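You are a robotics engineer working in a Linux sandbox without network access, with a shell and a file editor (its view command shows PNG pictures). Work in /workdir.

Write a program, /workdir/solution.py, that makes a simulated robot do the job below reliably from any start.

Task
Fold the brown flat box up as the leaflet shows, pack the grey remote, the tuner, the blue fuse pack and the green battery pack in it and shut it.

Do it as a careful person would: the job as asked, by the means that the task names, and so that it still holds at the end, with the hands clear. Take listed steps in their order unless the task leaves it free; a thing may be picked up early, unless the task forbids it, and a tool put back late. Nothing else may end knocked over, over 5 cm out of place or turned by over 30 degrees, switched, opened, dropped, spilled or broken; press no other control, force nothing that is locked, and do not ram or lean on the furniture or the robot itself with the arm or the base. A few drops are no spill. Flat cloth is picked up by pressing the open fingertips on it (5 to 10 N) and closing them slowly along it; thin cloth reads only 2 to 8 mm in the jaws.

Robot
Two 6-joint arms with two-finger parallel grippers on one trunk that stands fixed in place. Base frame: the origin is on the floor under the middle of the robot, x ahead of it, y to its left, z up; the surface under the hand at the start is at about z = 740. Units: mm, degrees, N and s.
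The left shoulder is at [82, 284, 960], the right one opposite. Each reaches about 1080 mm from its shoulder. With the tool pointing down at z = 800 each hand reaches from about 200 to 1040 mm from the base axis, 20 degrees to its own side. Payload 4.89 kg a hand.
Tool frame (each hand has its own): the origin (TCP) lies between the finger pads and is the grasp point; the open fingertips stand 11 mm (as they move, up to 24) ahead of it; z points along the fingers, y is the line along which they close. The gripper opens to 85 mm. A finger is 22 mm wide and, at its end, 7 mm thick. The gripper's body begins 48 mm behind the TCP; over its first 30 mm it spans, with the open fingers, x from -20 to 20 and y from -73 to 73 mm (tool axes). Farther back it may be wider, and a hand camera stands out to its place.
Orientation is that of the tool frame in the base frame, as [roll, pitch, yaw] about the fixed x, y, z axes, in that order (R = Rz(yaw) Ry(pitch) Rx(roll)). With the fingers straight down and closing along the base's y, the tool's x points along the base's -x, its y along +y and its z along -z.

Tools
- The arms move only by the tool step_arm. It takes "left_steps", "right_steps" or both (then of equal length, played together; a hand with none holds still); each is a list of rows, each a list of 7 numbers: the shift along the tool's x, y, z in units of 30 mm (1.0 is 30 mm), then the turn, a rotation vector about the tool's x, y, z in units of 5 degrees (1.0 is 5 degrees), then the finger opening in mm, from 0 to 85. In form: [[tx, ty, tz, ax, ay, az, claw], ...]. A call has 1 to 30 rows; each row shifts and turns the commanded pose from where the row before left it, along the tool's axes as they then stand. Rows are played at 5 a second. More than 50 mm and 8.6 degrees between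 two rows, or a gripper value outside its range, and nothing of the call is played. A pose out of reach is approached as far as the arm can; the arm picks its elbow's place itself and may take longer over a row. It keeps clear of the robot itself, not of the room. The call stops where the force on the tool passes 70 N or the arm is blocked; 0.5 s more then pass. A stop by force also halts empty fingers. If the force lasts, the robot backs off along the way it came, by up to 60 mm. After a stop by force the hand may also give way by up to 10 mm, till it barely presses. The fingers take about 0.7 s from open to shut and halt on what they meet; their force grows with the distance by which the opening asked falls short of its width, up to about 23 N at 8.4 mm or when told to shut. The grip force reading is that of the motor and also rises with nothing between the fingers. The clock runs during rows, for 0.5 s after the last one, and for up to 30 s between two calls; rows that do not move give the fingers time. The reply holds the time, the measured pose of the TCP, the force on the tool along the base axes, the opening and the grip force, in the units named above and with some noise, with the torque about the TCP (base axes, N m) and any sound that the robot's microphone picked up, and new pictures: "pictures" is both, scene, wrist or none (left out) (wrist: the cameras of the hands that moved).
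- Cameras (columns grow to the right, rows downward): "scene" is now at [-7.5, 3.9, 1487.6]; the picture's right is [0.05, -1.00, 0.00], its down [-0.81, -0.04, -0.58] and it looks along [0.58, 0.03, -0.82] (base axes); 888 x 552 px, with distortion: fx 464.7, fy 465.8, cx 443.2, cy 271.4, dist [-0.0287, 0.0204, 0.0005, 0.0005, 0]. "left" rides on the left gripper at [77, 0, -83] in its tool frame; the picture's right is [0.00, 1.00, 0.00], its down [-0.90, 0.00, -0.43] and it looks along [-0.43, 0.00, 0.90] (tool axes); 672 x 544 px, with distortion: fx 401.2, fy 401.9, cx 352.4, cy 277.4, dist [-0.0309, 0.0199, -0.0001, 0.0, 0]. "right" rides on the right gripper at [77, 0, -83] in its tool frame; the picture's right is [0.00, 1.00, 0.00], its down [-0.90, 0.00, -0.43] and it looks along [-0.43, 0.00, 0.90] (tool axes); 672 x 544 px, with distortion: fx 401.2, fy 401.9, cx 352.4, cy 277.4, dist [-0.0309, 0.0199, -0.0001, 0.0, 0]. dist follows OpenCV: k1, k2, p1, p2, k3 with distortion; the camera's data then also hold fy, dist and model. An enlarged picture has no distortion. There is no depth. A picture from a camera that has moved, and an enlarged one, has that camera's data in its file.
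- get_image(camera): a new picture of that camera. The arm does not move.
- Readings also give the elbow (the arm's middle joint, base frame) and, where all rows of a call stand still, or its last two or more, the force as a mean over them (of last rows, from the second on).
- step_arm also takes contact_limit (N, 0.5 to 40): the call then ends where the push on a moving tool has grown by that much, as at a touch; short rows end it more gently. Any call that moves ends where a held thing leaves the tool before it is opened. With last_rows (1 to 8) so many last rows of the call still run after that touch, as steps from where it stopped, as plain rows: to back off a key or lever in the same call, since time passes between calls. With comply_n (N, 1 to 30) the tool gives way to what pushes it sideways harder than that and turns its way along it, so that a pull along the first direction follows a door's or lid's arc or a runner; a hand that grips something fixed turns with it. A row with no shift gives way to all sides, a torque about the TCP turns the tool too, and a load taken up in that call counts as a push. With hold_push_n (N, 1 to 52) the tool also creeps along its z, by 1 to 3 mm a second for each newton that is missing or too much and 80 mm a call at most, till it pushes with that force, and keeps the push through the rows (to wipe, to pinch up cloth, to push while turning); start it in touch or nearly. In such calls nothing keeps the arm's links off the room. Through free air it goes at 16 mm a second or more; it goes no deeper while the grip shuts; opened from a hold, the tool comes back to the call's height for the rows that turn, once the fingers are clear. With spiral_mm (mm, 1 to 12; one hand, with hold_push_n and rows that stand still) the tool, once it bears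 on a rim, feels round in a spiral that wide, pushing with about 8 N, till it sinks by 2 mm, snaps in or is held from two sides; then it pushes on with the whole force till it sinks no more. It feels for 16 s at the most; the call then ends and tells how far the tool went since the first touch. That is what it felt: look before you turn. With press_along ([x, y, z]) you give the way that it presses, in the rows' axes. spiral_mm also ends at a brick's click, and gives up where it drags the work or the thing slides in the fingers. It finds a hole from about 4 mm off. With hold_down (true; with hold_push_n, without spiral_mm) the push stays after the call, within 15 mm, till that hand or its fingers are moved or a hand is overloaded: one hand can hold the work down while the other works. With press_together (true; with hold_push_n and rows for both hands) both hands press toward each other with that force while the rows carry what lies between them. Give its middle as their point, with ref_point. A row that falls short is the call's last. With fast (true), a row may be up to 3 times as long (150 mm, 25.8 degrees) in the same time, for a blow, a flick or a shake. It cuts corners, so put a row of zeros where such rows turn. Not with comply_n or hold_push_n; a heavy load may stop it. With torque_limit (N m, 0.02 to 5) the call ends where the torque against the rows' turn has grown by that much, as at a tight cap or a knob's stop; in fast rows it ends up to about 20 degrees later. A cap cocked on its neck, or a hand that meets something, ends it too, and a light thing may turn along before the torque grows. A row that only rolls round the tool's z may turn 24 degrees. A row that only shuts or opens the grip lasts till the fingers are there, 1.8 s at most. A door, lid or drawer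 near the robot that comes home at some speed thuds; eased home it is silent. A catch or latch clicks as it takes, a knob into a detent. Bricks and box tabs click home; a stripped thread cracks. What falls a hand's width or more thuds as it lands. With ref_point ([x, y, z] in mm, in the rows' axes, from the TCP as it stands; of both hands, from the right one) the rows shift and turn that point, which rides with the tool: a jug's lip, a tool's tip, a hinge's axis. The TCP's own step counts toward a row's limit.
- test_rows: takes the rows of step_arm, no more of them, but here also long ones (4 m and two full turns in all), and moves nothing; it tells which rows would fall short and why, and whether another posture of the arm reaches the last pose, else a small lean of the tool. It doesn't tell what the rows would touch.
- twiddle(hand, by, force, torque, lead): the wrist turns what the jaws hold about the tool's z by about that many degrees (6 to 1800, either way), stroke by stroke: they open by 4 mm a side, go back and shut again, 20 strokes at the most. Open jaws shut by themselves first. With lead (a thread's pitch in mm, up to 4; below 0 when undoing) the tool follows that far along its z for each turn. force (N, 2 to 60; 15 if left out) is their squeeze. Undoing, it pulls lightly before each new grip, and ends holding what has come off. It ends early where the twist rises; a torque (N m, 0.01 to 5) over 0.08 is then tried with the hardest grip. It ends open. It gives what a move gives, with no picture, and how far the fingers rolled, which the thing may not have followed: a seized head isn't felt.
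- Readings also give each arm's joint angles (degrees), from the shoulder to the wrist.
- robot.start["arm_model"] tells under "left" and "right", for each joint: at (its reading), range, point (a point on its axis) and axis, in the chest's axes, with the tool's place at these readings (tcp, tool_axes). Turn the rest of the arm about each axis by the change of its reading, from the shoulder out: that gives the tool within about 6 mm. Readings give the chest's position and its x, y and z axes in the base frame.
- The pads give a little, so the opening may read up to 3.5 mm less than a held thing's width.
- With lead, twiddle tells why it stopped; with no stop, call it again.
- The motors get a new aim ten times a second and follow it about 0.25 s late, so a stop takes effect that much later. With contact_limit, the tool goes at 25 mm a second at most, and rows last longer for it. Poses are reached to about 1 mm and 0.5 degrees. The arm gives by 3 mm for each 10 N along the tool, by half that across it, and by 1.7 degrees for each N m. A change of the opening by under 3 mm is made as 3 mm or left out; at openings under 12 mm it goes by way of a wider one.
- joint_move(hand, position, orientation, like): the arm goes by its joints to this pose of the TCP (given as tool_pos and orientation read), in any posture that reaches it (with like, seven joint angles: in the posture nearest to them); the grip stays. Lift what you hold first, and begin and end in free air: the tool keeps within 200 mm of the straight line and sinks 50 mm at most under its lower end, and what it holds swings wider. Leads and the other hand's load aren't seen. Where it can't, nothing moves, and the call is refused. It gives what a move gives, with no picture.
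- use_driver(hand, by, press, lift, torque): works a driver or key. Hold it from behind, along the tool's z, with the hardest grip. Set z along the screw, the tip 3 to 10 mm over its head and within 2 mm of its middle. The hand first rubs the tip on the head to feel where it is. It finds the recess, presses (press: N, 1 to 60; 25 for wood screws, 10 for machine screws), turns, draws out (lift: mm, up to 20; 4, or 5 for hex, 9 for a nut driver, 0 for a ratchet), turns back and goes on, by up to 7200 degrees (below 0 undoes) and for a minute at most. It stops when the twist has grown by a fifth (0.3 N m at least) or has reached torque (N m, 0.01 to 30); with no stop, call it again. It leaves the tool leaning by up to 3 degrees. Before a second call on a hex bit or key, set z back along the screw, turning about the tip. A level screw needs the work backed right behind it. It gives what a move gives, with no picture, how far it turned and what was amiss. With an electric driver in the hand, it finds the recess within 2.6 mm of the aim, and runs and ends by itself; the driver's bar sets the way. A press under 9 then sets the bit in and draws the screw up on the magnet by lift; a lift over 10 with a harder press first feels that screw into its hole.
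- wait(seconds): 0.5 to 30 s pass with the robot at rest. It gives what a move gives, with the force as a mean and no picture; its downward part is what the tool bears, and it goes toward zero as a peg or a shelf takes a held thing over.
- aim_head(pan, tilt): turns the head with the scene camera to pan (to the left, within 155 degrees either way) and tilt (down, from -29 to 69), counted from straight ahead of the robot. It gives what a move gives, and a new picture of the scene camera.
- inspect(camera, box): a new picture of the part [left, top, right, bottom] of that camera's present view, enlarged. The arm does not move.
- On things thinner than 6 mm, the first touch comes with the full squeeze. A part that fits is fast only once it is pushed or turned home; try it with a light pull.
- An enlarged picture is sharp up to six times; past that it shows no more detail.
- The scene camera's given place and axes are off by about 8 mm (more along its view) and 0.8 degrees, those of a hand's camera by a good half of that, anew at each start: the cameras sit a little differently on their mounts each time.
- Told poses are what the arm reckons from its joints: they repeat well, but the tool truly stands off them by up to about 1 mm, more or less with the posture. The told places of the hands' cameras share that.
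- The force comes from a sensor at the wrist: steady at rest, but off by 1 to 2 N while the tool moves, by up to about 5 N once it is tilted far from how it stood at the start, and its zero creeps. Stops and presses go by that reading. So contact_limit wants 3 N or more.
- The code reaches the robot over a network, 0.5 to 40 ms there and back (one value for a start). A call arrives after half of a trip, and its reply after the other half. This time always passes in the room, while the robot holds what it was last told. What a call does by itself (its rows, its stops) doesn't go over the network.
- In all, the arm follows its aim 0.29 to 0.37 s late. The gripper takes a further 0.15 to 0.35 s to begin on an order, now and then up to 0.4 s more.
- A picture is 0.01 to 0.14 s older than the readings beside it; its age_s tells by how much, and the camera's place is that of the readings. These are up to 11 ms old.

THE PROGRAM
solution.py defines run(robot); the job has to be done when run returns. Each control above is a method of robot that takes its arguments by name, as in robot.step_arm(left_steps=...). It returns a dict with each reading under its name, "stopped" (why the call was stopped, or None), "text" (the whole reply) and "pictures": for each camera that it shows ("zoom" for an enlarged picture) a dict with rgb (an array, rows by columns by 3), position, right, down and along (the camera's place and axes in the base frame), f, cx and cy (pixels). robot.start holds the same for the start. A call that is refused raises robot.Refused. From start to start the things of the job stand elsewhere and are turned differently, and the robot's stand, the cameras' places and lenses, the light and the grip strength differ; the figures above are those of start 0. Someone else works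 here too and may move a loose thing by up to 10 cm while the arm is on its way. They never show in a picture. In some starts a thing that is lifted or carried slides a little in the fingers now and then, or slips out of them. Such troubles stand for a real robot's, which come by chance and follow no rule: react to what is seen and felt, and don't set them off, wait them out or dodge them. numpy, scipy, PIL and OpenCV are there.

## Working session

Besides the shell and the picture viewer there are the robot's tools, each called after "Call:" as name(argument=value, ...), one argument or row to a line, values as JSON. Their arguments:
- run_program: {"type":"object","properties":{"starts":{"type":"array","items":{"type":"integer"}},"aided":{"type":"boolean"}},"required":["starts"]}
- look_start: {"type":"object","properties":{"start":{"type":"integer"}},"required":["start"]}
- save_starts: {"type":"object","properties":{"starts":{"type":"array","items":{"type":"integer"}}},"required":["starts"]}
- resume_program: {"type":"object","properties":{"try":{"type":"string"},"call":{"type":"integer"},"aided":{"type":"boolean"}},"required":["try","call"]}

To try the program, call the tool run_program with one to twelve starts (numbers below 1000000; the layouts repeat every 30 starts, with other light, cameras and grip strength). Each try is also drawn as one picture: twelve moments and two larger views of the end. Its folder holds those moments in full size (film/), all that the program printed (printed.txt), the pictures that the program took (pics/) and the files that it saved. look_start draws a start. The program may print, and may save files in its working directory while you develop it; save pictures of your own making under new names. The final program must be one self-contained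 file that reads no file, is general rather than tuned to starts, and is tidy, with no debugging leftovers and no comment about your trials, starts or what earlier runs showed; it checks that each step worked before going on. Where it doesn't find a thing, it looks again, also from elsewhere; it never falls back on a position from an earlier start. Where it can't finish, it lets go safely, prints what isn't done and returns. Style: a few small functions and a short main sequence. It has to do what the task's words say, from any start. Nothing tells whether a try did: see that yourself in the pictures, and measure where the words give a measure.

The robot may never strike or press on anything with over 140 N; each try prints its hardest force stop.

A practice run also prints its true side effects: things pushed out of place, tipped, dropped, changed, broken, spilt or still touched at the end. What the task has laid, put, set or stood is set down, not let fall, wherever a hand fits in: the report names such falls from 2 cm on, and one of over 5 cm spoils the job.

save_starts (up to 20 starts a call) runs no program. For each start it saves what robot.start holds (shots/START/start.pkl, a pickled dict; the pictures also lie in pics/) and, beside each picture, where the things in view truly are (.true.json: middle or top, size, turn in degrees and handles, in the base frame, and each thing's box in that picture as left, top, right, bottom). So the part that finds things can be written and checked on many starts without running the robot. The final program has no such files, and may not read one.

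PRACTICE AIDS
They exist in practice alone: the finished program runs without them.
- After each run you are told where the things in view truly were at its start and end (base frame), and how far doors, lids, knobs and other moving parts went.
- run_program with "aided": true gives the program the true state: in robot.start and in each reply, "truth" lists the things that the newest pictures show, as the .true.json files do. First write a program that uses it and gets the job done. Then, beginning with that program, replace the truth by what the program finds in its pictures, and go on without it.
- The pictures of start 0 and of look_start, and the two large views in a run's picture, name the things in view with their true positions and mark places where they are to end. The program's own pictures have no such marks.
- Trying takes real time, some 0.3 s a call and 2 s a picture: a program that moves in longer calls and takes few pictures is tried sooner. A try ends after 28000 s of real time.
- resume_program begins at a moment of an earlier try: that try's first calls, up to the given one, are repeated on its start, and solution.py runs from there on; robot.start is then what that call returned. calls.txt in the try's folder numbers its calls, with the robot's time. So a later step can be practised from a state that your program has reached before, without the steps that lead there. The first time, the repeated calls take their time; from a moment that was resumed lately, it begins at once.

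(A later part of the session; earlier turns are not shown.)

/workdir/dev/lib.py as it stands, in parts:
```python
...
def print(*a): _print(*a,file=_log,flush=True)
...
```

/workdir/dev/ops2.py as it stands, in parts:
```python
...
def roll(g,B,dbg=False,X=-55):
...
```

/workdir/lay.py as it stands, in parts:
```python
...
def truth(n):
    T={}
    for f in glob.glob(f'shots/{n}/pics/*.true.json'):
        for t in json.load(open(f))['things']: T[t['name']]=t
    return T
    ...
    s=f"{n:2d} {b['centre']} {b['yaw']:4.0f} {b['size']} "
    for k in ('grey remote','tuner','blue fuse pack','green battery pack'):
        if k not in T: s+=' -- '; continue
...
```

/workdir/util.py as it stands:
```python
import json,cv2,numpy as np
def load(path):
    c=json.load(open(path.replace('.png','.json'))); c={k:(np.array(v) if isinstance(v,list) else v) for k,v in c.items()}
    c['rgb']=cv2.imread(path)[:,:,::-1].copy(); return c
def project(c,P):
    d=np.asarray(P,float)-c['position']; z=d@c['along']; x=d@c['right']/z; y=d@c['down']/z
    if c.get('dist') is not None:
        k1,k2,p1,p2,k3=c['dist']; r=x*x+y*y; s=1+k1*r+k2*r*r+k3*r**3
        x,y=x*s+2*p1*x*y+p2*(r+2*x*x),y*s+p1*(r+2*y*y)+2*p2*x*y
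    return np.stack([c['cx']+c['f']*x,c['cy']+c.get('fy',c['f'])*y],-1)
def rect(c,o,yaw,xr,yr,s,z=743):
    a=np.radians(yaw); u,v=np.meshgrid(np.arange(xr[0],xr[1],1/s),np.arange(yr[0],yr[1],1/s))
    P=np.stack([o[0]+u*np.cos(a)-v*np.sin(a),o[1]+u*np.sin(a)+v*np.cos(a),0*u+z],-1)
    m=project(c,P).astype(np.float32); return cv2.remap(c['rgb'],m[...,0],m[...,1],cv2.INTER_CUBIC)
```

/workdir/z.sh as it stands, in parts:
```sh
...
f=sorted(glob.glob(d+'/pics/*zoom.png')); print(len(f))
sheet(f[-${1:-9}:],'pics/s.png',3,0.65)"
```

```bash
mkdir -p /workdir/src && cd /workdir && cat > src/a_head.py <<'EOF'
"""Folds the flat mailer box as its leaflet shows, packs four things into it and shuts it.

Box frame (mm): origin under the middle of the base, X away from the robot, Y toward the lid.
One hand works from the front end of the box, the other from the lid end.
"""
import cv2
import numpy as np
from scipy.optimize import least_squares
from scipy.spatial import ConvexHull
from scipy.spatial.transform import Rotation

TABLE = 740.0
UP = np.array([0.0, 0.0, 1.0])
HANDS = ('left', 'right')


class Failed(Exception):
    """A step did not work."""


def vec(*values):
    return np.array(values if len(values) > 1 else values[0], float)


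def unit(v):
    return vec(v) / np.linalg.norm(v)


def sincos(degrees):
    return np.sin(np.radians(degrees)), np.cos(np.radians(degrees))


def turn(axis, degrees):
    return Rotation.from_rotvec(unit(axis) * np.radians(degrees)).as_matrix()


def tool_axes(z, x):
    """Orientation with the fingers along z and the camera on the side x."""
    z, x = unit(z), vec(x)
    x = unit(x - z * (x @ z))
    return np.column_stack([x, np.cross(z, x), z])


class Frame:
    """A thing's place on the table. Things are symmetric, so X is mirrored to point ahead."""

    def __init__(self, x, y, yaw):
        self.place = vec(x, y, yaw)
        self.origin = vec(x, y, TABLE)
        mirrored = sincos(yaw)[1] < 0
        self.axes = turn(UP, yaw) * vec(-1 if mirrored else 1, 1, 1)
        self.front_hand, self.lid_hand = HANDS if mirrored else HANDS[::-1]

    def at(self, *point):
        return self.origin + self.way(*point)

    def way(self, *direction):
        return vec(*direction) @ self.axes.T

    def local(self, point):
        return (point - self.origin) @ self.axes

    def tool(self, z, x):
        return tool_axes(self.way(z), self.way(x))


EOF
cat > src/b_model.py <<'EOF'
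# ---------------------------------------------------------------- shapes

def across(*half):
    """Outline that is symmetric in X, from its half."""
    return [*half, *[(-x, y) for x, y in half[::-1]]]


# name: (parent, point of the crease, direction away from the crease, outline on the flat blank)
MIDDLE_PANELS = {
    'base': (None, (0, 0), (0, 1), across((101.5, -86.5), (101.5, 86.5))),
    'front': ('base', (0, -86.5), (0, -1), across((101.5, -86.5), (101.5, -134.6))),
    'wall top': ('front', (0, -134.6), (0, -1), across((97.5, -134.6), (97.5, -141.5))),
    'inner wall': ('wall top', (0, -141.5), (0, -1), across((97, -141.5), (95, -186))),
    'back': ('base', (0, 86.5), (0, 1), across((101.5, 86.5), (101.5, 134.6))),
    'lid': ('back', (0, 134.6), (0, 1), across((97, 134.6), (97, 297.6))),
    'flap': ('lid', (0, 297.6), (0, 1), across((91.5, 297.6), (80, 336.8))),
}
PAIRED_PANELS = {
    'side': ('base', (101.5, 0), (1, 0), [(101.5, -83.2), (149.6, -83.2), (149.6, 83.2), (101.5, 83.2)]),
    'front ear': ('side', (0, -83.2), (0, -1),
                  [(102.7, -83.2), (148.2, -83.2), (148.2, -122), (139, -141.6), (102.7, -141.6)]),
    'back ear': ('side', (0, 83.2), (0, 1),
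                 [(102.7, 83.2), (148.2, 83.2), (148.2, 115.5), (138, 137.2), (102.7, 137.2)]),
    'wing': ('lid', (97, 0), (1, 0),
             [(97, 139.5), (108, 142.5), (117, 150.5), (126, 162), (137.5, 183), (137.5, 276), (97, 292)]),
}


def prism(outline, height):
    return vec([[(x, y, z) for x, y in outline] for z in (0, height)])


def box_shape(firm=None, loose=None):
    """Panels of the box as (prism, firm) pairs; `loose` names the creases whose angle is known only roughly."""
    angles, frames, shape = {**(firm or {}), **(loose or {})}, {None: (np.eye(3), np.zeros(3), True)}, []
    for name, (parent, crease, out, outline) in {**MIDDLE_PANELS, **PAIRED_PANELS}.items():
        fold, crease = turn(np.cross((*out, 0), UP), angles.get(name, 0)), vec(*crease, 1.5)
        axes, shift, known = frames[parent]
        axes, shift = axes @ fold, shift + axes @ (crease - fold @ crease)
        frames[name] = axes, shift, known and name not in (loose or {})
        solid = prism(outline, 3) @ axes.T + shift
        shape += [(solid * (sign, 1, 1), frames[name][2]) for sign in ((1, -1) if name in PAIRED_PANELS else (1,))]
    return shape


EOF
cat > src/c_vision.py <<'EOF'
# ---------------------------------------------------------------- seeing

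class View:
    """A picture and its camera. `error` is the turn and shift of that camera on its mount."""

    def __init__(self, picture, error):
        self.picture, self.error = picture, error
        red, green, blue = np.log(cv2.GaussianBlur(picture['rgb'].astype(np.float32), (0, 0), 0.7) + 6).transpose(2, 0, 1)
        self.warmth = red - blue
        self.colour = np.dstack([self.warmth, green - (red + blue) / 2, (red + green + blue) / 3])

    def camera(self):
        axes = np.column_stack([self.picture[k] for k in ('right', 'down', 'along')])
        return axes @ Rotation.from_rotvec(self.error[:3]).as_matrix(), self.picture['position'] + axes @ self.error[3:]

    def pixels(self, points):
        axes, place = self.camera()
        seen = (points - place) @ axes
        x, y = (seen[..., i] / np.maximum(seen[..., 2], 1) for i in (0, 1))
        k1, k2, p1, p2, k3 = self.picture.get('dist', np.zeros(5))
        r = np.minimum(x * x + y * y, 3)
        radial = 1 + r * (k1 + r * (k2 + r * k3))
        x, y = x * radial + 2 * p1 * x * y + p2 * (r + 2 * x * x), y * radial + p1 * (r + 2 * y * y) + 2 * p2 * x * y
        f = self.picture['f']
        return np.stack([self.picture['cx'] + f * x, self.picture['cy'] + self.picture.get('fy', f) * y], -1)

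    def shadow(self, points):
        """The places on the table that these points hide."""
        place = self.camera()[1]
        return place + (points - place) * ((TABLE - place[2]) / (points[..., 2:] - place[2]))

    def sample(self, image, points):
        where = self.pixels(points).astype(np.float32)
        return cv2.remap(image, where[..., 0], where[..., 1], cv2.INTER_LINEAR, borderValue=(np.nan,) * 4)


def table_grid(centre, half, cell):
    steps = np.arange(-int(half / cell), int(half / cell) + 1) * cell
    x, y = np.meshgrid(centre[0] + steps, centre[1] + steps)
    return np.dstack([x, y, np.full(x.shape, TABLE)])


def silhouette(view, frame, shape, centre, half, cell):
    """Mask of the table places that the shape hides, on the grid of table_grid."""
    n = int(half / cell)
    mask = np.zeros((2 * n + 1, 2 * n + 1), np.uint8)
    for solid, _ in shape:
        corners = (view.shadow(frame.at(solid.reshape(-1, 3))) - centre)[:, :2] / cell + n
        cv2.fillConvexPoly(mask, cv2.convexHull(np.int32(corners * 16)), 1, shift=4)
    return mask


def grown(mask, cells):
    return cv2.dilate(mask, cv2.getStructuringElement(cv2.MORPH_ELLIPSE, (2 * cells + 1,) * 2))


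def search(view, evidence, shape, centre, radius, yaws, cell):
    """Best place of a shape near `centre`: much evidence inside its silhouette, little round it."""
    centre = vec(*centre[:2], TABLE)
    size = max(np.linalg.norm(solid, axis=2).max() + solid[..., 2].max() for solid, _ in shape) // cell * cell + 6 * cell
    flat = view.sample(evidence, table_grid(centre, radius // cell * cell + size, cell))
    flat[np.isnan(flat)] = np.nanmedian(flat)
    best = (-np.inf, None)
    for yaw in yaws:
        inside = silhouette(view, Frame(*centre[:2], yaw), shape, centre, size, cell)
        ring = grown(inside, 4) - inside
        scores = cv2.matchTemplate(flat, np.float32(inside / inside.sum() - ring / ring.sum()), cv2.TM_CCORR)
        _, score, _, cells = cv2.minMaxLoc(scores)
        if score > best[0]:
            best = score, Frame(*(centre[:2] + (vec(cells) - radius // cell) * cell), yaw)
    return best


def outline(view, frame, shape):
    """Points of firm edges that lie on the silhouette, their places on the table and the normals there."""
    points, ways = [], []
    for a, b in [edge for solid, firm in shape if firm for face in solid for edge in zip(face, np.roll(face, 1, 0))]:
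        count = int(np.linalg.norm(b - a) / 4)
        points += [a + (b - a) * (i + 1) / (count + 1) for i in range(count)]
        ways += [unit(b - a)] * count
    points, ways = vec(points), vec(ways)
    places = view.shadow(frame.at(points))
    normals = np.cross(view.shadow(frame.at(points + ways)) - places, UP)
    normals /= np.linalg.norm(normals, axis=1, keepdims=True)
    hulls = [ConvexHull(view.shadow(frame.at(solid.reshape(-1, 3)))[:, :2]).equations for solid, _ in shape]

    def hidden(offset):
        q = (places + normals * offset)[:, :2]
        return np.any([(q @ h[:, :2].T + h[:, 2]).max(1) < 0 for h in hulls], 0)
    normals[hidden(0.05)] *= -1
    keep = ~hidden(0.05) & ~hidden(2.5) & ~hidden(5)
    return points[keep], places[keep], normals[keep]


def edge_marks(view, evidence, frame, shape, reach):
    """Where the picture shows the outline: model points, pixels, and mm across the edge for each pixel."""
    points, places, normals = outline(view, frame, shape)
    offsets = np.arange(-reach - 4, reach + 4.1, 0.5)
    profiles = np.nan_to_num(view.sample(evidence, places[:, None] + normals[:, None] * offsets[:, None]), nan=0.5)
    means = np.lib.stride_tricks.sliding_window_view(profiles, 8, 1).mean(2)
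    inside, outside = means[:, :-9], means[:, 9:]
    rows, best = np.arange(len(points)), np.argmax(inside - outside, 1)
    good = (inside[rows, best] > 0.65) & (outside[rows, best] < 0.3)
    found = places + normals * offsets[best + 8, None]
    pixels = view.pixels(found)
    along, over = view.pixels(found + np.cross(normals, UP)) - pixels, view.pixels(found + normals) - pixels
    normal = along[:, ::-1] * (1, -1)
    normal /= (normal * over).sum(1, keepdims=True)
    return points[good], pixels[good], normal[good]


def misfit(view, frame, marks):
    points, pixels, normal = marks
    return ((view.pixels(frame.at(points)) - pixels) * normal).sum(1)


def refine(view, evidence, shape, frame, reaches):
    """Fits the place to the edges. Returns it with the share of the outline that agrees."""
    for reach in reaches:
        marks, start = edge_marks(view, evidence, frame, shape, reach), frame.place
        frame = Frame(*least_squares(lambda place: np.append(misfit(view, Frame(*place), marks), (place - start) * 0.05),
                                     start, loss='cauchy', f_scale=max(0.6, reach / 5)).x)
    return frame, np.sum(np.abs(misfit(view, frame, marks)) < 1.5) / len(outline(view, frame, shape)[0])


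def card_evidence(view, centre):
    """0 for the blue table, 1 for brown card."""
    table = np.nanpercentile(view.sample(view.warmth, table_grid(centre, 450, 6)), 12)
    return np.clip((view.warmth - np.float32(table)) / 0.68, 0, 1)


EOF
cat > t_find.py <<'EOF'
import sys,time
exec(''.join(open(f'src/{k}.py').read() for k in ('a_head','b_model','c_vision')))
from util import load; from lay import truth
np.set_printoptions(precision=1,suppress=True,linewidth=200)
S=box_shape()
for n in range(30):
    b=truth(n)['brown flat box']; v=View(load(f'shots/{n}/pics/000_scene.png'),np.zeros(6)); t=time.time()
    e=card_evidence(v,(650,0)); s,f=search(v,e,S,(650,0),400,range(0,360,3),5); t1=time.time()-t
    f2,q=refine(v,e,S,f,(14,6,3))
    print(n,round(s,2),f.place-[*b['centre'][:2],b['yaw']%360],f2.place-[*b['centre'][:2],b['yaw']%360],round(q,2),round(t1,2),round(time.time()-t,2))
EOF
python3 t_find.py
```

```text
0 0.79 [-4. -5.  2.] [-7.1 -7.3  0.9] 0.57 0.19 0.28
1 0.86 [ 6. 22. -1.] [ 3.3 18.6  0.2] 0.14 0.18 0.27
2 0.73 [-10.   9.   0.] [-10.6   8.3   0.5] 0.19 0.17 0.26
3 0.86 [ 8.  9. -1.] [ 5.2  6.1 -0.3] 0.31 0.18 0.26
4 0.7 [ 5. -8.  0.] [ 1.2 -6.   0.1] 0.14 0.17 0.26
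5 0.74 [-8.  8. -1.] [-8.1  9.5 -0.2] 0.12 0.17 0.26
6 0.85 [ 2. -9. -1.] [ 4.6 -4.8 -0.3] 0.21 0.17 0.26
7 0.83 [2. 0. 0.] [ 1.4 -1.5 -0.8] 0.32 0.17 0.26
8 0.81 [11.  6. -1.] [ 6.5 12.3 -0.1] 0.36 0.17 0.27
9 0.84 [4. 7. 1.] [0.9 1.7 0.3] 0.24 0.17 0.26
10 0.9 [  1. -17.   0.] [  2.4 -12.9  -0.2] 0.45 0.17 0.26
11 0.72 [  6. -12.  -1.] [  1.7 -12.4  -0.7] 0.25 0.17 0.26
12 0.8 [14.  6. -1.] [ 9.9  9.3 -0. ] 0.33 0.17 0.26
13 0.75 [2. 5. 1.] [-0.2  0.6  0.7] 0.27 0.17 0.27
14 0.83 [ 3. -6.  2.] [ 0.1 -3.   0.3] 0.38 0.17 0.26
15 0.76 [ 5. 13. -1.] [-0.   6.  -0.5] 0.22 0.17 0.25
16 0.85 [-6. 15. -1.] [-3.8 15.4 -0.6] 0.2 0.17 0.26
17 0.84 [14. -4. -1.] [10.6 -4.2 -0.2] 0.38 0.17 0.25
18 0.86 [12.  8. -1.] [12.8  7.7  0.4] 0.38 0.17 0.25
19 0.78 [ 9. 15.  0.] [ 4.2 15.2  0.6] 0.35 0.17 0.27
20 0.78 [-11. -10.  -1.] [-13.6  -7.2  -0.4] 0.23 0.17 0.26
21 0.75 [13. 10.  0.] [ 4.6  2.6 -0.8] 0.33 0.17 0.27
22 0.82 [-11.  -2.   1.] [-11.8   0.5  -0. ] 0.27 0.17 0.26
23 0.82 [ 24. -11.   1.] [ 19.1 -13.1   0.3] 0.29 0.17 0.26
24 0.74 [ -4. -26.   0.] [ -5.1 -28.3  -0.3] 0.11 0.17 0.26
25 0.79 [ 7.  3. -1.] [5.3 0.6 0.9] 0.22 0.17 0.26
26 0.78 [-10.  -5.  -2.] [-10.8  -2.   -1. ] 0.27 0.17 0.26
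27 0.76 [-4. -1.  1.] [-4.   2.1  0.4] 0.23 0.17 0.27
28 0.88 [ 9. -6.  1.] [ 5.1 -6.   1. ] 0.46 0.17 0.26
29 0.83 [15. -1.  1.] [10.8 -4.   0.9] 0.32 0.17 0.26
```

```bash
cd /workdir && cat > t_leaf.py <<'EOF'
import sys,time,pickle
exec(''.join(open(f'src/{k}.py').read() for k in ('a_head','b_model','c_vision')))
from util import load; from lay import truth
np.set_printoptions(precision=1,suppress=True,linewidth=200)
S=box_shape(); out={}
W=[(vec([[(-96,y,0),(96,y,0),(0,y,265)] for y in (-210,210)]),True)]
ims=[]
for n in range(30):
    T=truth(n); b=T['brown flat box']; v=View(load(f'shots/{n}/pics/000_scene.png'),np.zeros(6))
    e=card_evidence(v,(650,0)); s,f=search(v,e,S,(650,0),400,range(0,360,3),5); f,q=refine(v,e,S,f,(14,6))
    f0=Frame(*b['centre'][:2],b['yaw'])
    for reach in (6,4,3):
        m=edge_marks(v,e,f,S,reach)
        def res(p): v.error=p[:6]; return np.r_[misfit(v,Frame(*f0.place[:2],p[6]),m),p[:3]/.014*3,p[3:6]/8*3,(p[6]-f0.place[2])*10]
        p=least_squares(res,np.r_[v.error,f0.place[2]],loss='soft_l1',x_scale=[.01]*3+[8]*3+[1]).x; v.error=p[:6]; f=Frame(*f0.place[:2],p[6])
    ev=np.clip(e*2.2,0,1)*np.clip((v.colour[...,2]-4.5)*3,0,1)
    m=silhouette
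    best=None
    s,L=search(v,ev,W,f.at(0,60,0)+vec(300,0,0),160,range(-20,21,2),4)
    L,q=refine(v,ev,W,L,(12,6,3))
    out[n]=(f.place,L.place,v.error)
    print(n,f.place,'leaf',L.place,round(s,2),round(q,2),T.get('leaflet',{}).get('centre',''),T.get('leaflet',{}).get('yaw',''),T.get('leaflet',{}).get('size',''),[L.local(vec(T[k]['centre']))[:2].round() for k in T if k in ('grey remote','tuner','blue fuse pack','green battery pack') and np.all(np.abs(L.local(vec(T[k]['centre']))[:2])<(190,310))])
    im=v.picture['rgb'].copy(); P=v.pixels(L.at(W[0][0].reshape(-1,3))); cv2.polylines(im,[np.int32(P[[0,2,5,3]])],True,(255,0,0),1); cv2.polylines(im,[np.int32(P[[0,1,4,3]])],True,(255,255,0),1); ims.append(im[30:300,250:650])
pickle.dump(out,open('leaf.pkl','wb'))
cv2.imwrite('pics/s.png',np.vstack([np.hstack(ims[i:i+5]) for i in range(0,15,5)])[:,:,::-1])
EOF
python3 t_leaf.py
```

```text
0 [499. -30.   4.] leaf [759.2  14.9  11.1] 0.39 0.29    []
1 [569.  18.  -8.] leaf [898.7  99.4  -2.7] 0.42 0.31    [array([-120.,  262.])]
2 [615. -79.  24.] leaf [942.6   7.    1.5] 0.41 0.35    []
3 [622.   21.   -5.1] leaf [902.9  43.6  16.5] 0.52 0.18    [array([-100., -281.])]
4 [650.  23.  24.] leaf [998.2  23.7   1.2] 0.41 0.21    [array([-176., -225.])]
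5 [553.  32.  19.] leaf [895.1 111.8  -2. ] 0.3 0.19 [889.0, 115.0, 873.0] -92.0 [420.0, 193.0, 265.0] []
6 [ 668. -201.    4.] leaf [998.1 -96.9   5.2] 0.42 0.17    [array([-113., -288.])]
7 [ 598. -110.  -15.] leaf [930.1 -39.3   6.6] 0.52 0.36    [array([-166., -250.])]
8 [684. -26.   7.] leaf [996.7  12.4  14.3] 0.36 0.0    []
9 [566.   48.   -6.9] leaf [870.2  39.6 -19.7] 0.29 0.02    []
10 [ 649.  -123.    -0.1] leaf [929.9 -76.5   8.8] 0.41 0.23    [array([-152., -291.])]
11 [699. 107. 151.] leaf [961.  -44.1 -11.2] 0.51 0.29    [array([-68., 300.])]
12 [ 611.  -131.    12.9] leaf [923.3 -85.    5.1] 0.41 0.09    []
13 [603.  15.  17.] leaf [904.  109.   -7.1] 0.43 0.26    []
14 [ 547.  -154.   -13.9] leaf [ 851.6 -142.3    9.1] 0.44 0.24    [array([-184., -285.])]
15 [610. 147. -20.] leaf [886.5 107.4 -16. ] 0.3 0.0    []
16 [761.   15.   15.9] leaf [1039.6   50.6   12.4] 0.32 0.2    []
17 [ 561. -176.    7.] leaf [851.3 -44.6  10.6] 0.32 0.25    [array([-102., -264.])]
18 [ 628. -138.    4.] leaf [895.  -67.5   5.5] 0.36 0.3    []
19 [571.  65.  18.] leaf [867.2  36.9  -8.1] 0.49 0.37    []
20 [ 581.  -150.    21.9] leaf [895.6 -52.   -3.1] 0.39 0.56    []
21 [647.    0.    2.9] leaf [892.3  -4.5 -16.7] 0.44 0.11    [array([-133.,  271.])]
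22 [546. -33. -10.] leaf [833.1  -7.   14.6] 0.4 0.19 [876.0, -64.0, 873.0] -85.0 [420.0, 193.0, 265.0] []
23 [ 616. -154.   -7.] leaf [938.6   1.5  -0.3] 0.34 0.01    []
24 [484.  -69.   -3.1] leaf [825.6 -38.4  10.2] 0.44 0.36    []
25 [613. -78.  10.] leaf [927.1 -17.8  -9.4] 0.43 0.4    []
26 [640.   15.   25.8] leaf [927.   45.   17.2] 0.41 0.34    [array([-98., 300.]), array([-15., 278.])]
27 [499. 106.   8.] leaf [828.8   8.7  -8.1] 0.37 0.06 [819.0, -18.0, 873.0] -91.0 [420.0, 193.0, 265.0] []
28 [506.  26.   2.] leaf [814.3  70.5  -8. ] 0.37 0.06    [array([-133.,  305.])]
29 [575.  186.  173.2] leaf [778.6  87.7 -15.2] 0.4 0.06    [array([-54., 300.])]
```

View /workdir/pics/s.png

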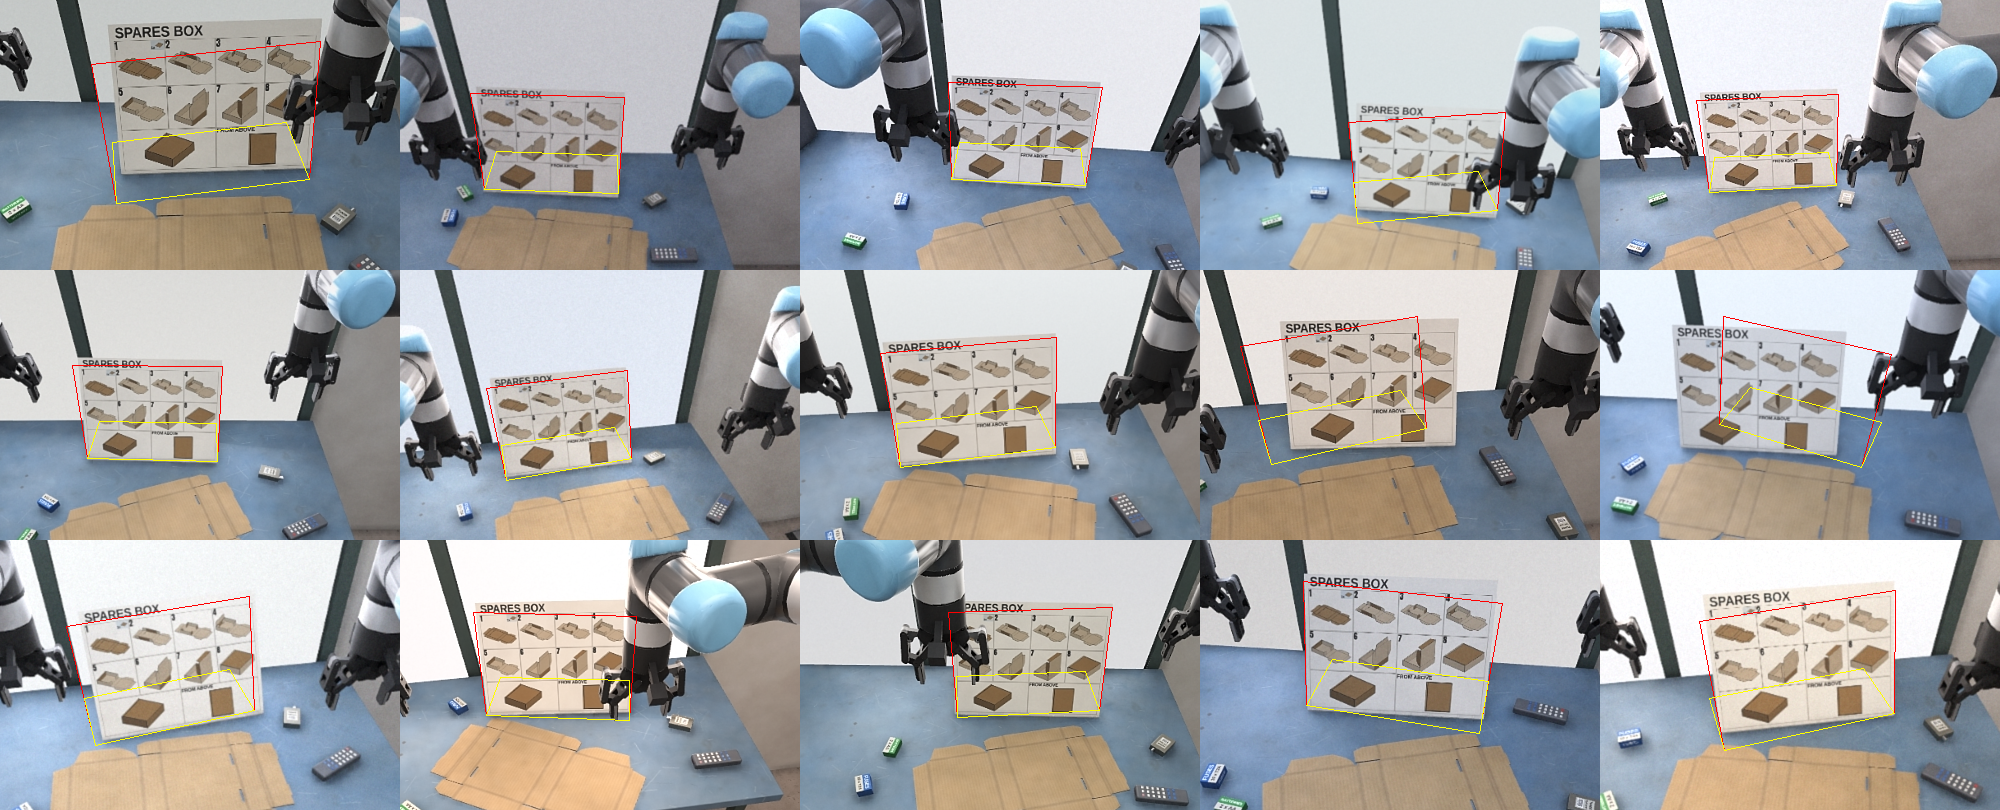

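```bash
cd /workdir && cat > t_leaf2.py <<'EOF'
import pickle
exec(''.join(open(f'src/{k}.py').read() for k in ('a_head','b_model','c_vision')))
from util import load; from lay import truth
out=pickle.load(open('leaf.pkl','rb')); ims=[]
for n in (5,22,27):
    T=truth(n); print(T['leaflet']); v=View(load(f'shots/{n}/pics/000_scene.png'),out[n][2]); L=Frame(*T['leaflet']['centre'][:2],T['leaflet']['yaw']+90)
    im=cv2.resize(v.picture['rgb'],None,fx=3,fy=3,interpolation=cv2.INTER_CUBIC)
    for r,c in ((0,(255,0,0)),(48,(0,255,0)),(96,(0,0,255))):
        P=v.pixels(L.at(vec([(-96,-210,0),(r,-210,265),(r,210,265),(-96,210,0)])))*3+1; cv2.polylines(im,[np.int32(P)],True,c,1)
    u,w=np.int32(v.pixels(L.at(0,0,100))*3); ims.append(im[w-250:w+250,u-330:u+330])
cv2.imwrite('pics/s.png',np.hstack(ims)[:,:,::-1])
EOF
python3 t_leaf2.py
```

```text
{'name': 'leaflet', 'centre': [889.0, 115.0, 873.0], 'size': [420.0, 193.0, 265.0], 'yaw': -92.0, 'tilt': 0, 'foot_top_z': [740.0, 1005.0], 'box': [-3, 287, 315, 565]}
{'name': 'leaflet', 'centre': [876.0, -64.0, 873.0], 'size': [420.0, 193.0, 265.0], 'yaw': -85.0, 'tilt': 0, 'foot_top_z': [740.0, 1005.0], 'box': [-3, 316, 283, 565]}
{'name': 'leaflet', 'centre': [819.0, -18.0, 873.0], 'size': [420.0, 193.0, 265.0], 'yaw': -91.0, 'tilt': 0, 'foot_top_z': [740.0, 1005.0], 'box': [-1, 249, 221, 493]}
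```

View /workdir/pics/s.png

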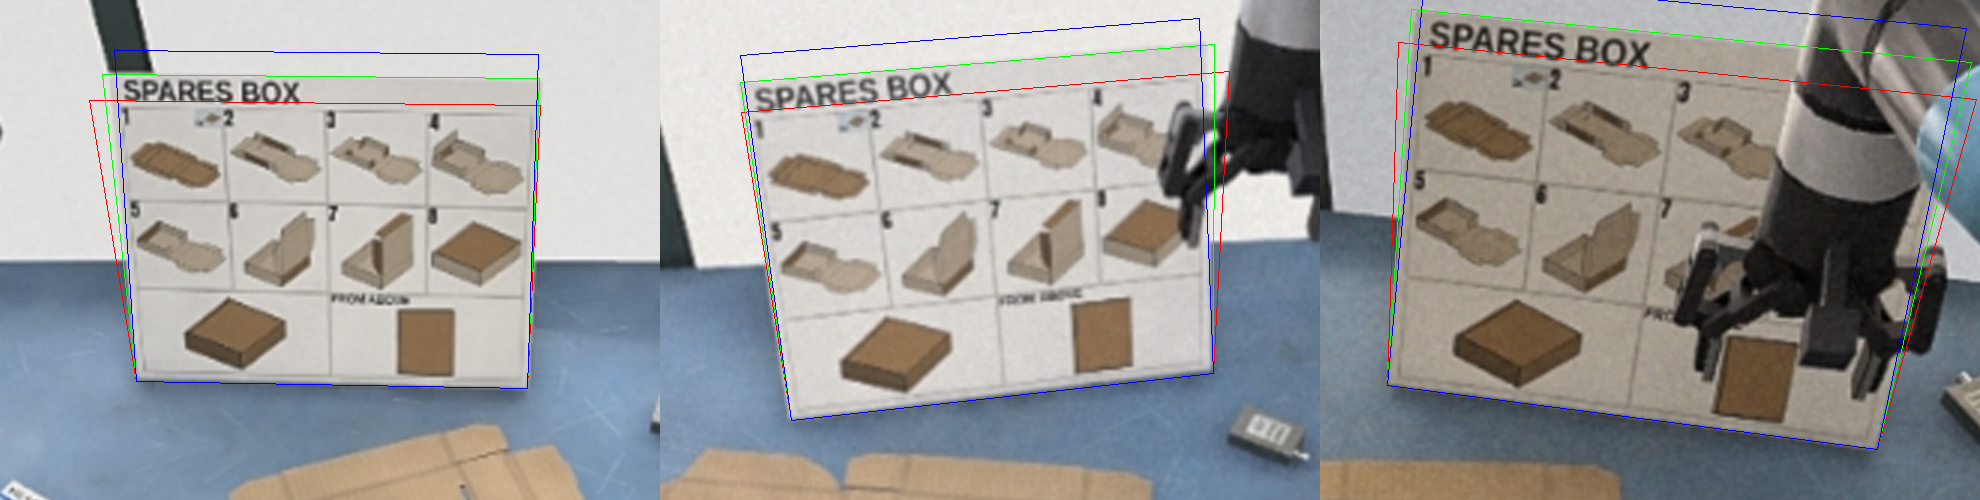

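```bash
cd /workdir && ls -t dev runs | head -80 | tr '\n' ' '; for f in e7 e8 e9 e10 e11; do echo "#### $f"; cat dev/$f.py; done; grep -h "STOP\|HEARD" runs/*/log.txt | sed 's/[0-9.]\+/N/g' | sort | uniq -c | sort -rn | head -20
```

```text
runs: 038_start0 037_start0 036_start0 035_start0 034_start0 033_start0 032_start0 031_start0 030_start0 029_start0 028_start0 027_start0 026_start0 025_start0 024_start0 023_start0 022_start0 021_start0 020_start0 019_start0 018_start0 017_start0 016_start0 015_start0 014_start0 013_start0 012_start0 011_start0 010_start0 009_start0 008_start0 007_start0 006_start0 005_start0 004_start0 003_start0  dev: e12.py ops4.py e11.py e10.py e9.py e8.py e7.py ops3.py ops2.py lib.py ops.py e6.py e5.py e4.py e3.py e2.py e1.py #### e7
def run(robot):
    g=Rig(robot); B=true_box(g); F,L=B.F,B.L
    crease_lid(g,B); B=true_box(g); back_up(g,B)
#### e8
def run(robot):
    g=Rig(robot); B=true_box(g); F,L=B.F,B.L
    crease_lid(g,B)
    g.go(**{L:(B.p(0,260,170),),F:(B.p(0,-250,170),DOWN)},step=45)
    for name in ITEMS: pack(g,name)
    look(g,'packed',B.p(0,20,20),200)
#### e9
def run(robot):
    g=Rig(robot); B=true_box(g); shut(g,B)
#### e10
def rep(g,B,tag):
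    g.take2(g.robot.get_image(camera='scene')); g.take2(g.robot.get_image(camera='left'))
    print(tag,g.r['time'],'FL',g.force('left'),'FR',g.force('right'),*[(SH(k),t.get('now'),B.inv(t['centre'])) for k,t in g.truth.items() if k in('lid','lid flap','back wall','wall top','left lid wing') and t['time']==g.r['time']])
def run(robot):
    g=Rig(robot); B=true_box(g); F,L=B.F,B.L; out=B.d(0,1,0)
    g.mv(F,(g.cmd[F][0]-UP*7,),settle=1); press(g,F,UP*25-out*4)
    rep(g,B,'start')
    for want in (UP*15,UP*15+out*5,UP*20+out*9,UP*30+out*5,UP*45+out*5,UP*45+out*15):
        press(g,L,want); rep(g,B,'p')
    press(g,L,UP*8); rep(g,B,'light')
    for k in range(4):
        g.mv(L,(g.cmd[L][0]+UP*4,),settle=2); rep(g,B,'up')
#### e11
def run(robot):
    g=Rig(robot); B=true_box(g); F,L=B.F,B.L
    RY=B.ori([0,0,-1],[0,1,0]); H=B.p(0,297.6,0); o=B.d(0,1,0)
    g.mv(F,(g.cmd[F][0]-UP*12,),step=4,settle=1); press(g,F,UP*48)
    edge_lift(g,L,H,o,39.2,RY,F); over_fold(g,L,H,o,39.2,RY,98,back=60); lift_hand(g,L,850); look(g,'flap')
    lift_hand(g,F,870)
    g.go(**{L:(B.p(0,260,170),),F:(B.p(0,-250,170),DOWN)},step=45)
    for name in ITEMS: pack(g,name)
    B=true_box(g); lid_down(g,B)
      3 STOP stopped in row N (right hand): the held thing left the tool; the commanded pose is now the measured one
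      3 STOP stopped in row N (right hand): the held thing left the tool; the comma
      3 STOP stopped in row N (left hand): the force on the tool passed its limit 
      2 STOP stopped in row N (right hand): the force on the tool passed its limit 
      1 STOP stopped in row N (right hand): the force on the tool passed its limit at N N (the readings are from after the stop); the commanded pose is now the measured one
      1 STOP stopped in row N (left hand): the force on the tool passed its limit at N N (the readings are from after the stop); the commanded pose is now the measured one
      1 STOP stopped in row N (left hand): the force on the tool passed its limit a
      1 HEARD N ['heard: click, click']
```

```bash
cd /workdir && for r in 021 022 023 024 025; do echo "== $r"; ls runs/${r}_start0 | tr '\n' ' '; cut -c1-260 runs/${r}_start0/log.txt | sed "s/right /R/g; s/left /L/g; s/'//g; s/  */ /g" | sed 's/[LR]\(baea\)=[0-9.]* //g' | tail -22; done
```

```text
== 021
calls.txt film film.png log.txt pics printed.txt solution.py press L[-0.9 5.9 48.1] e [ 4.6 2.6 19.8]
card top 743.1 [-0.8 -0.7 10.2]
off 0.2 [0.5 0.1 0.5]
edge 0.9 z 0.2 f [ -0.5 -16.8 3.7] c 5.3 holder [-1.3 6.4 48. ]
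lifted [ -4.8 -13.6 15. ]
a72 162.3 FR [ 2. -3.7 3.5] FL [-0.8 6.1 48.3] frwa=46.2 inwa=53.1 Lfrea=79.5 Lsi=82.1 Rfrea=78.7 Rsi=81.2 wato=13.2 [497.0, -30.0, 741.0] 4.0 0
a84 163.6 FR [-1.3 -2.7 4.1] FL [-1.2 6.2 48. ] frwa=58.6 inwa=54.3 Lfrea=82.8 Lsi=81.6 Rfrea=81.9 Rsi=80.2 wato=12.8 [497.0, -30.0, 741.0] 4.0 0
a96 164.9 FR [-0.8 -1.7 3.2] FL [-1. 6.3 48.1] frwa=71.2 inwa=54.9 Lfrea=85.7 Lsi=81.6 Rfrea=85.3 Rsi=80.2 wato=12.7 [497.0, -30.0, 741.0] 4.0 0
a108 166.2 FR [-0.6 -0.9 3.5] FL [-1.1 6.2 48. ] frwa=83.8 inwa=54.8 Lfrea=88.4 Lsi=81.6 Rfrea=88.2 Rsi=80.2 wato=11.8 [497.0, -30.0, 741.0] 4.0 0
a116 167.3 FR [ 1.1 -2. 3.8] FL [-0.8 6.4 48.4] frwa=91.0 inwa=55.0 Lfrea=93.8 Lsi=81.6 Rfrea=93.2 Rsi=80.2 wato=12.5 [497.0, -30.0, 741.0] 4.0 0
a124 168.4 FR [ 0.8 -2.8 3.9] FL [-1.2 6.1 48.4] frwa=92.5 inwa=64.3 Lfrea=107.1 Lsi=81.5 Rfrea=104.3 Rsi=80.1 wato=14.1 [497.0, -30.0, 741.0] 4.0 0
a132 169.5 FR [ 0.2 -2.7 4. ] FL [-1.2 6. 48.2] frwa=92.4 inwa=74.2 Lfrea=105.8 Lsi=81.5 Rfrea=103.1 Rsi=80.1 wato=13.6 [497.0, -30.0, 741.0] 4.0 0
end 169.5 FR [ 0.2 -2.7 4. ] FL [-1.2 6. 48.2] frwa=92.4 inwa=74.2 Lfrea=105.8 Lsi=81.5 Rfrea=103.1 Rsi=80.1 wato=13.6 [497.0, -30.0, 741.0] 4.0 0
rest 171.0 FR [ 0.6 -0.1 -0.2] FL [-0.8 6.6 48.2] frwa=48.3 inwa=35.5 Lfrea=79.7 Lsi=81.5 Rfrea=78.5 Rsi=80.1 wato=1.1 [497.0, -30.0, 741.0] 4.0 0
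== 022
calls.txt film film.png log.txt pics printed.txt solution.py raised 178.5 FR [-0.9 -1.1 3.9] FL [-1. 5.4 48.3] frwa=92.5 inwa=58.6 Lfrea=105.7 Lsi=81.1 Rfrea=103.0 Rsi=79.6 wato=9.3 [497.0, -30.0, 741.0] 4.0 0
a94 w=35.5 gap=38.9 [] 182.4 FR [-3.9 -1.1 6.8] FL [-0.6 5.8 48.2] frwa=90.8 inwa=74.7 Lfrea=92.0 Lsi=81.1 Rfrea=91.8 Rsi=79.6 wato=11.7 [497.0, -30.0, 741.0] 4.0 0
a106 w=35.5 gap=39.2 [] 184.4 FR [-3.5 1. 8.2] FL [-0.6 5.2 48.2] frwa=90.8 inwa=87.6 Lfrea=92.0 Lsi=81.1 Rfrea=91.8 Rsi=79.7 wato=12.1 [497.0, -30.0, 741.0] 4.0 0
a120 w=30.2 gap=35.6 [] 188.0 FR [-4.2 0.8 14.2] FL [-0.4 4.9 47.9] frwa=89.7 inwa=102.3 Lfrea=89.9 Lsi=81.3 Rfrea=89.9 Rsi=81.3 wato=11.0 [498.0, -30.0, 741.0] 4.0 0
STOP stopped in row 1 (Rhand): the held thing Lthe tool; the commanded pose is now the measured one
a135 w=25.1 gap=30.4 [] 190.2 FR [-3.4 -1.7 7.7] FL [-3. 0.9 5.1] frwa=90.6 inwa=107.6 Lfrea=90.9 Lsi=82.2 Rfrea=90.9 Rsi=82.2 wato=10.1 [498.0, -30.0, 741.0] 4.0 0
a150 w=19.0 gap=26.5 [] 194.3 FR [-6.5 2.7 25.3] FL [-1. 0.1 4. ] frwa=89.5 inwa=115.9 Lfrea=89.5 Lsi=84.6 Rfrea=89.5 Rsi=84.6 wato=23.3 [498.0, -30.0, 741.0] 4.0 0
STOP stopped in row 2 (Rhand): the held thing Lthe tool; the commanded pose is now the measured one
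a160 w=19.0 gap=20.9 [] 196.9 FR [-0.4 1.9 2.3] FL [-0.2 -0.7 0.9] frwa=89.5 inwa=118.7 Lfrea=89.6 Lsi=85.6 Rfrea=89.6 Rsi=85.6 wato=24.4 [498.0, -30.0, 741.0] 4.0 0
STOP stopped in row 2 (Rhand): the held thing Lthe tool; the commanded pose is now the measured one
a170 w=13.6 gap=18.7 [] 200.8 FR [ 0.4 -0.4 -0.2] FL [-0.7 -0.4 0.9] frwa=90.4 inwa=126.1 Lfrea=89.9 Lsi=86.4 Rfrea=89.9 Rsi=86.4 wato=22.7 [498.0, -33.0, 741.0] 4.0 0
a180 w=8.0 gap=16.0 [] 203.3 FR [ 0.7 -1.7 11.7] FL [-0.5 -0.3 0.9] frwa=90.5 inwa=126.1 Lfrea=89.9 Lsi=86.8 Rfrea=89.9 Rsi=86.8 wato=31.5 [498.0, -33.0, 741.0] 4.0 0
drag [] 205.7 FR [ 0.4 -7.6 17.5] FL [-0.6 -0.2 0.8] frwa=90.5 inwa=122.7 Lfrea=89.9 Lsi=87.3 Rfrea=89.9 Rsi=87.3 wato=47.5 [498.0, -33.0, 741.0] 4.0 0
rolled 209.5 FR [ 0.3 0. -0.1] FL [-0.4 0.6 1.1] frwa=51.4 inwa=74.5 Lfrea=85.3 Lsi=87.4 Rfrea=85.0 Rsi=87.1 wato=21.9 [498.0, -38.0, 741.0] 4.0 0
== 023
calls.txt film film.png log.txt pics printed.txt solution.py a106 w=37.8 gap=40.9 182.8 FR [-3.6 0.2 7.7] FL [-0.9 5.5 48.4] frwa=90.7 inwa=88.5 Lfrea=91.5 Lsi=81.1 Rfrea=91.7 Rsi=79.8 wato=12.1 [497.0, -30.0, 741.0] 4.0 0
a120 w=33.8 gap=38.9 185.8 FR [-4.3 2.9 11.2] FL [-0.6 5.1 48.1] frwa=89.3 inwa=101.9 Lfrea=89.5 Lsi=81.3 Rfrea=89.5 Rsi=81.3 wato=11.7 [497.0, -30.0, 741.0] 4.0 0
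a135 w=28.2 gap=32.4 188.6 FR [-5.7 4.8 20. ] FL [-0.6 4.5 47.5] frwa=89.5 inwa=110.2 Lfrea=89.5 Lsi=82.6 Rfrea=89.5 Rsi=82.6 wato=13.6 [498.0, -30.0, 741.0] 4.0 0
STOP stopped in row 2 (Rhand): the held thing Lthe tool; the comma
STOP stopped in row 2 (Rhand): the held thing Lthe tool; the comma
a150 w=23.0 gap=31.7 194.9 FR [-4.3 1.9 18.8] FL [-0.5 0. 0.6] frwa=89.7 inwa=120.9 Lfrea=89.6 Lsi=85.4 Rfrea=89.6 Rsi=85.4 wato=22.7 [499.0, -32.0, 742.0] 4.0 0
STOP stopped in row 1 (Rhand): the held thing Lthe tool; the comma
a165 w=17.5 gap=18.7 198.7 FR [0.2 1.1 0.5] FL [-0.4 -0.2 1.2] frwa=90.4 inwa=124.7 Lfrea=89.8 Lsi=86.8 Rfrea=89.8 Rsi=86.8 wato=29.3 [499.0, -32.0, 741.0] 4.0 0
a180 w=12.0 gap=17.3 201.9 FR [1.8 2.8 6.6] FL [-0.8 -0.1 0.7] frwa=90.4 inwa=125.4 Lfrea=89.9 Lsi=87.0 Rfrea=89.9 Rsi=87.0 wato=33.6 [499.0, -35.0, 742.0] 4.0 0
over 205.2 FR [0.4 2.5 6.2] FL [-0.6 0.1 0.7] frwa=90.4 inwa=125.0 Lfrea=89.9 Lsi=87.2 Rfrea=89.9 Rsi=87.2 wato=35.7 [498.0, -36.0, 742.0] 4.0 0
press 4 gap=15.7 z=53.6 206.7 FR [-1.4 -0.6 10.2] FL [-1.4 0.8 4.9] frwa=90.5 inwa=124.6 Lfrea=89.9 Lsi=87.3 Rfrea=89.9 Rsi=87.3 wato=38.4 [498.0, -36.0, 742.0] 4.0 0
press 8 gap=14.4 z=53.0 208.0 FR [-1.3 -1.7 11.9] FL [-5.7 2.6 13.2] frwa=90.5 inwa=123.4 Lfrea=89.9 Lsi=87.4 Rfrea=89.9 Rsi=87.4 wato=42.6 [498.0, -36.0, 742.0] 4.0 0
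press 12 gap=14.0 z=52.5 209.3 FR [ 2. -2.5 9.1] FL [-7.4 3.5 20.3] frwa=90.4 inwa=122.1 Lfrea=89.9 Lsi=87.5 Rfrea=89.9 Rsi=87.5 wato=46.4 [499.0, -36.0, 742.0] 4.0 0
press 16 gap=13.7 z=52.1 210.6 FR [ 2.9 -2.8 7.1] FL [-9.2 4.7 28.7] frwa=90.3 inwa=120.6 Lfrea=89.8 Lsi=87.6 Rfrea=89.8 Rsi=87.6 wato=50.2 [499.0, -36.0, 742.0] 4.0 0
press 20 gap=12.8 z=50.4 211.8 FR [ 2.1 -4.7 4.5] FL [-8.6 8.1 33.7] frwa=89.4 inwa=103.3 Lfrea=89.6 Lsi=88.3 Rfrea=89.6 Rsi=88.3 wato=70.8 [499.0, -36.0, 742.0] 4.0 0
pressed 211.8 FR [ 2.1 -4.7 4.5] FL [-8.6 8.1 33.7] frwa=89.4 inwa=103.3 Lfrea=89.6 Lsi=88.3 Rfrea=89.6 Rsi=88.3 wato=70.8 [499.0, -36.0, 742.0] 4.0 0
opened 214.0 FR [0.4 0.3 0.7] FL [-7.6 3.6 32.8] bawa=-1.4 frwa=89.4 inwa=103.2 Lfrea=89.6 Lsi=88.3 Rfrea=89.6 Rsi=88.3 wato=70.8 [500.0, -36.0, 744.0] 4.0 2
rolled 218.4 FR [ 0.7 0.3 -0.5] FL [-0.4 -0.2 -0.1] bawa=1.2 frwa=86.3 inwa=95.4 Lfrea=89.3 Lsi=88.3 li=1.4 Rfrea=89.3 Rsi=88.2 wato=48.4 [494.0, -53.0, 826.0] 2.0 18
== 024
calls.txt film film.png log.txt pics printed.txt solution.py press 3 gap=13.1 z=50.5 212.9 FR [ 2. -6.4 5.7] FL [-10.4 8.9 39.9] frwa=89.4 inwa=103.2 Lfrea=89.6 Lsi=88.3 Rfrea=89.6 Rsi=88.3 wato=70.9 [500.0, -36.0, 742.0] 4.0 0
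press 3 gap=13.7 z=50.1 214.0 FR [ 1.4 -4. 6.5] FL [-11.3 9.6 45.8] frwa=89.4 inwa=103.0 Lfrea=89.6 Lsi=88.3 Rfrea=89.6 Rsi=88.3 wato=71.0 [500.0, -36.0, 742.0] 4.0 0
press 2 gap=13.7 z=50.0 215.1 FR [ 2.5 -6.4 6.6] FL [-12.4 9.1 50.2] frwa=89.3 inwa=102.9 Lfrea=89.6 Lsi=88.3 Rfrea=89.6 Rsi=88.3 wato=71.1 [500.0, -36.0, 742.0] 4.0 0
shut gap=13.1 216.8 FR [ 4.9 -4.3 6.8] FL [-11.7 9. 50. ] frwa=89.4 inwa=103.3 Lfrea=89.6 Lsi=88.3 Rfrea=89.6 Rsi=88.3 wato=70.9 [501.0, -36.0, 742.0] 4.0 0
opened 219.8 FR [0.8 0.4 0.8] FL [-9.3 4.9 48.7] bawa=-1.4 frwa=89.4 inwa=103.5 Lfrea=89.6 Lsi=88.3 Rfrea=89.6 Rsi=88.3 wato=70.8 [502.0, -36.0, 743.0] 3.0 1
free 221.2 FR [0.5 0.7 0.3] FL [-0.2 0.1 0. ] frwa=52.3 inwa=74.5 Lfrea=86.0 Lsi=88.3 Rfrea=85.2 Rsi=87.1 wato=39.9 [502.0, -37.0, 741.0] 3.0 0
rolled 222.9 FR [0.6 0.5 0.4] FL [-0.3 0. -0.2] frwa=51.8 inwa=74.5 Lfrea=86.0 Lsi=88.3 Rfrea=85.1 Rsi=87.1 wato=39.9 [502.0, -36.0, 742.0] 3.0 0
== 025
calls.txt film film.png log.txt pics printed.txt solution.py press -4 gap=9.5 z=50.7 214.6 FR [ 3. -4.5 3.4] FL [-6.4 6.7 25.4] frwa=89.9 inwa=109.4 Lfrea=89.6 Lsi=88.4 Rfrea=89.6 Rsi=88.4 wato=70.8 [501.0, -34.0, 742.0] 3.0 0
press -3 gap=9.5 z=50.8 215.8 FR [ 4.7 -2.4 0.6] FL [-5.2 5.5 19.3] frwa=89.9 inwa=109.2 Lfrea=89.6 Lsi=88.4 Rfrea=89.6 Rsi=88.4 wato=70.9 [501.0, -34.0, 742.0] 3.0 0
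press -3 gap=9.5 z=50.9 216.9 FR [ 4.5 -2.4 3.4] FL [-3.6 4.4 12.5] frwa=89.9 inwa=109.2 Lfrea=89.6 Lsi=88.4 Rfrea=89.6 Rsi=88.4 wato=71.0 [501.0, -34.0, 742.0] 3.0 0
press -3 gap=9.5 z=51.2 218.0 FR [ 3.5 -2.4 3.6] FL [-2.3 3.7 6. ] frwa=89.9 inwa=109.2 Lfrea=89.6 Lsi=88.4 Rfrea=89.6 Rsi=88.4 wato=70.9 [501.0, -34.0, 742.0] 3.0 0
press 4 gap=9.5 z=50.9 219.1 FR [ 4.2 -2.5 1.8] FL [-3.9 4.5 14.3] frwa=89.9 inwa=109.2 Lfrea=89.6 Lsi=88.4 Rfrea=89.6 Rsi=88.4 wato=70.9 [501.0, -34.0, 742.0] 3.0 0
press 4 gap=9.5 z=50.7 220.2 FR [ 4.4 -2.6 0.7] FL [-6.3 5.6 22.6] frwa=89.9 inwa=108.8 Lfrea=89.6 Lsi=88.4 Rfrea=89.6 Rsi=88.4 wato=71.3 [501.0, -35.0, 742.0] 3.0 0
press 4 gap=9.5 z=50.4 221.2 FR [ 3.3 -3.3 3.3] FL [-7.9 7.2 31.1] frwa=89.9 inwa=108.0 Lfrea=89.6 Lsi=88.4 Rfrea=89.6 Rsi=88.4 wato=72.2 [502.0, -35.0, 742.0] 3.0 0
press 4 gap=9.5 z=49.8 222.3 FR [ 4.7 -4.1 1.7] FL [-10.3 8.6 39.7] frwa=89.8 inwa=107.0 Lfrea=89.6 Lsi=88.5 Rfrea=89.6 Rsi=88.5 wato=73.3 [502.0, -35.0, 742.0] 3.0 0
HEARD 224.8 [heard: click, click]
opened 224.8 FR [0. 0.3 0.5] FL [-7.6 5. 35.1] bawa=-1.7 frwa=89.4 inwa=89.7 Lfrea=89.6 Lsi=89.2 Rfrea=89.6 Rsi=89.2 wato=90.8 [502.0, -35.0, 744.0] 3.0 1
free 226.3 FR [0.3 0.5 0.4] FL [-0.5 -0.1 -0.1] frwa=89.4 inwa=89.7 Lfrea=89.6 Lsi=89.3 Rfrea=89.6 Rsi=89.3 wato=89.4 [503.0, -35.0, 742.0] 3.0 0
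rolled 228.0 FR [-0.1 -0.1 0.4] FL [-0.5 0. -0.1] frwa=89.4 inwa=89.7 Lfrea=89.6 Lsi=89.3 Rfrea=89.6 Rsi=89.3 wato=89.4 [503.0, -35.0, 742.0] 3.0 0
```

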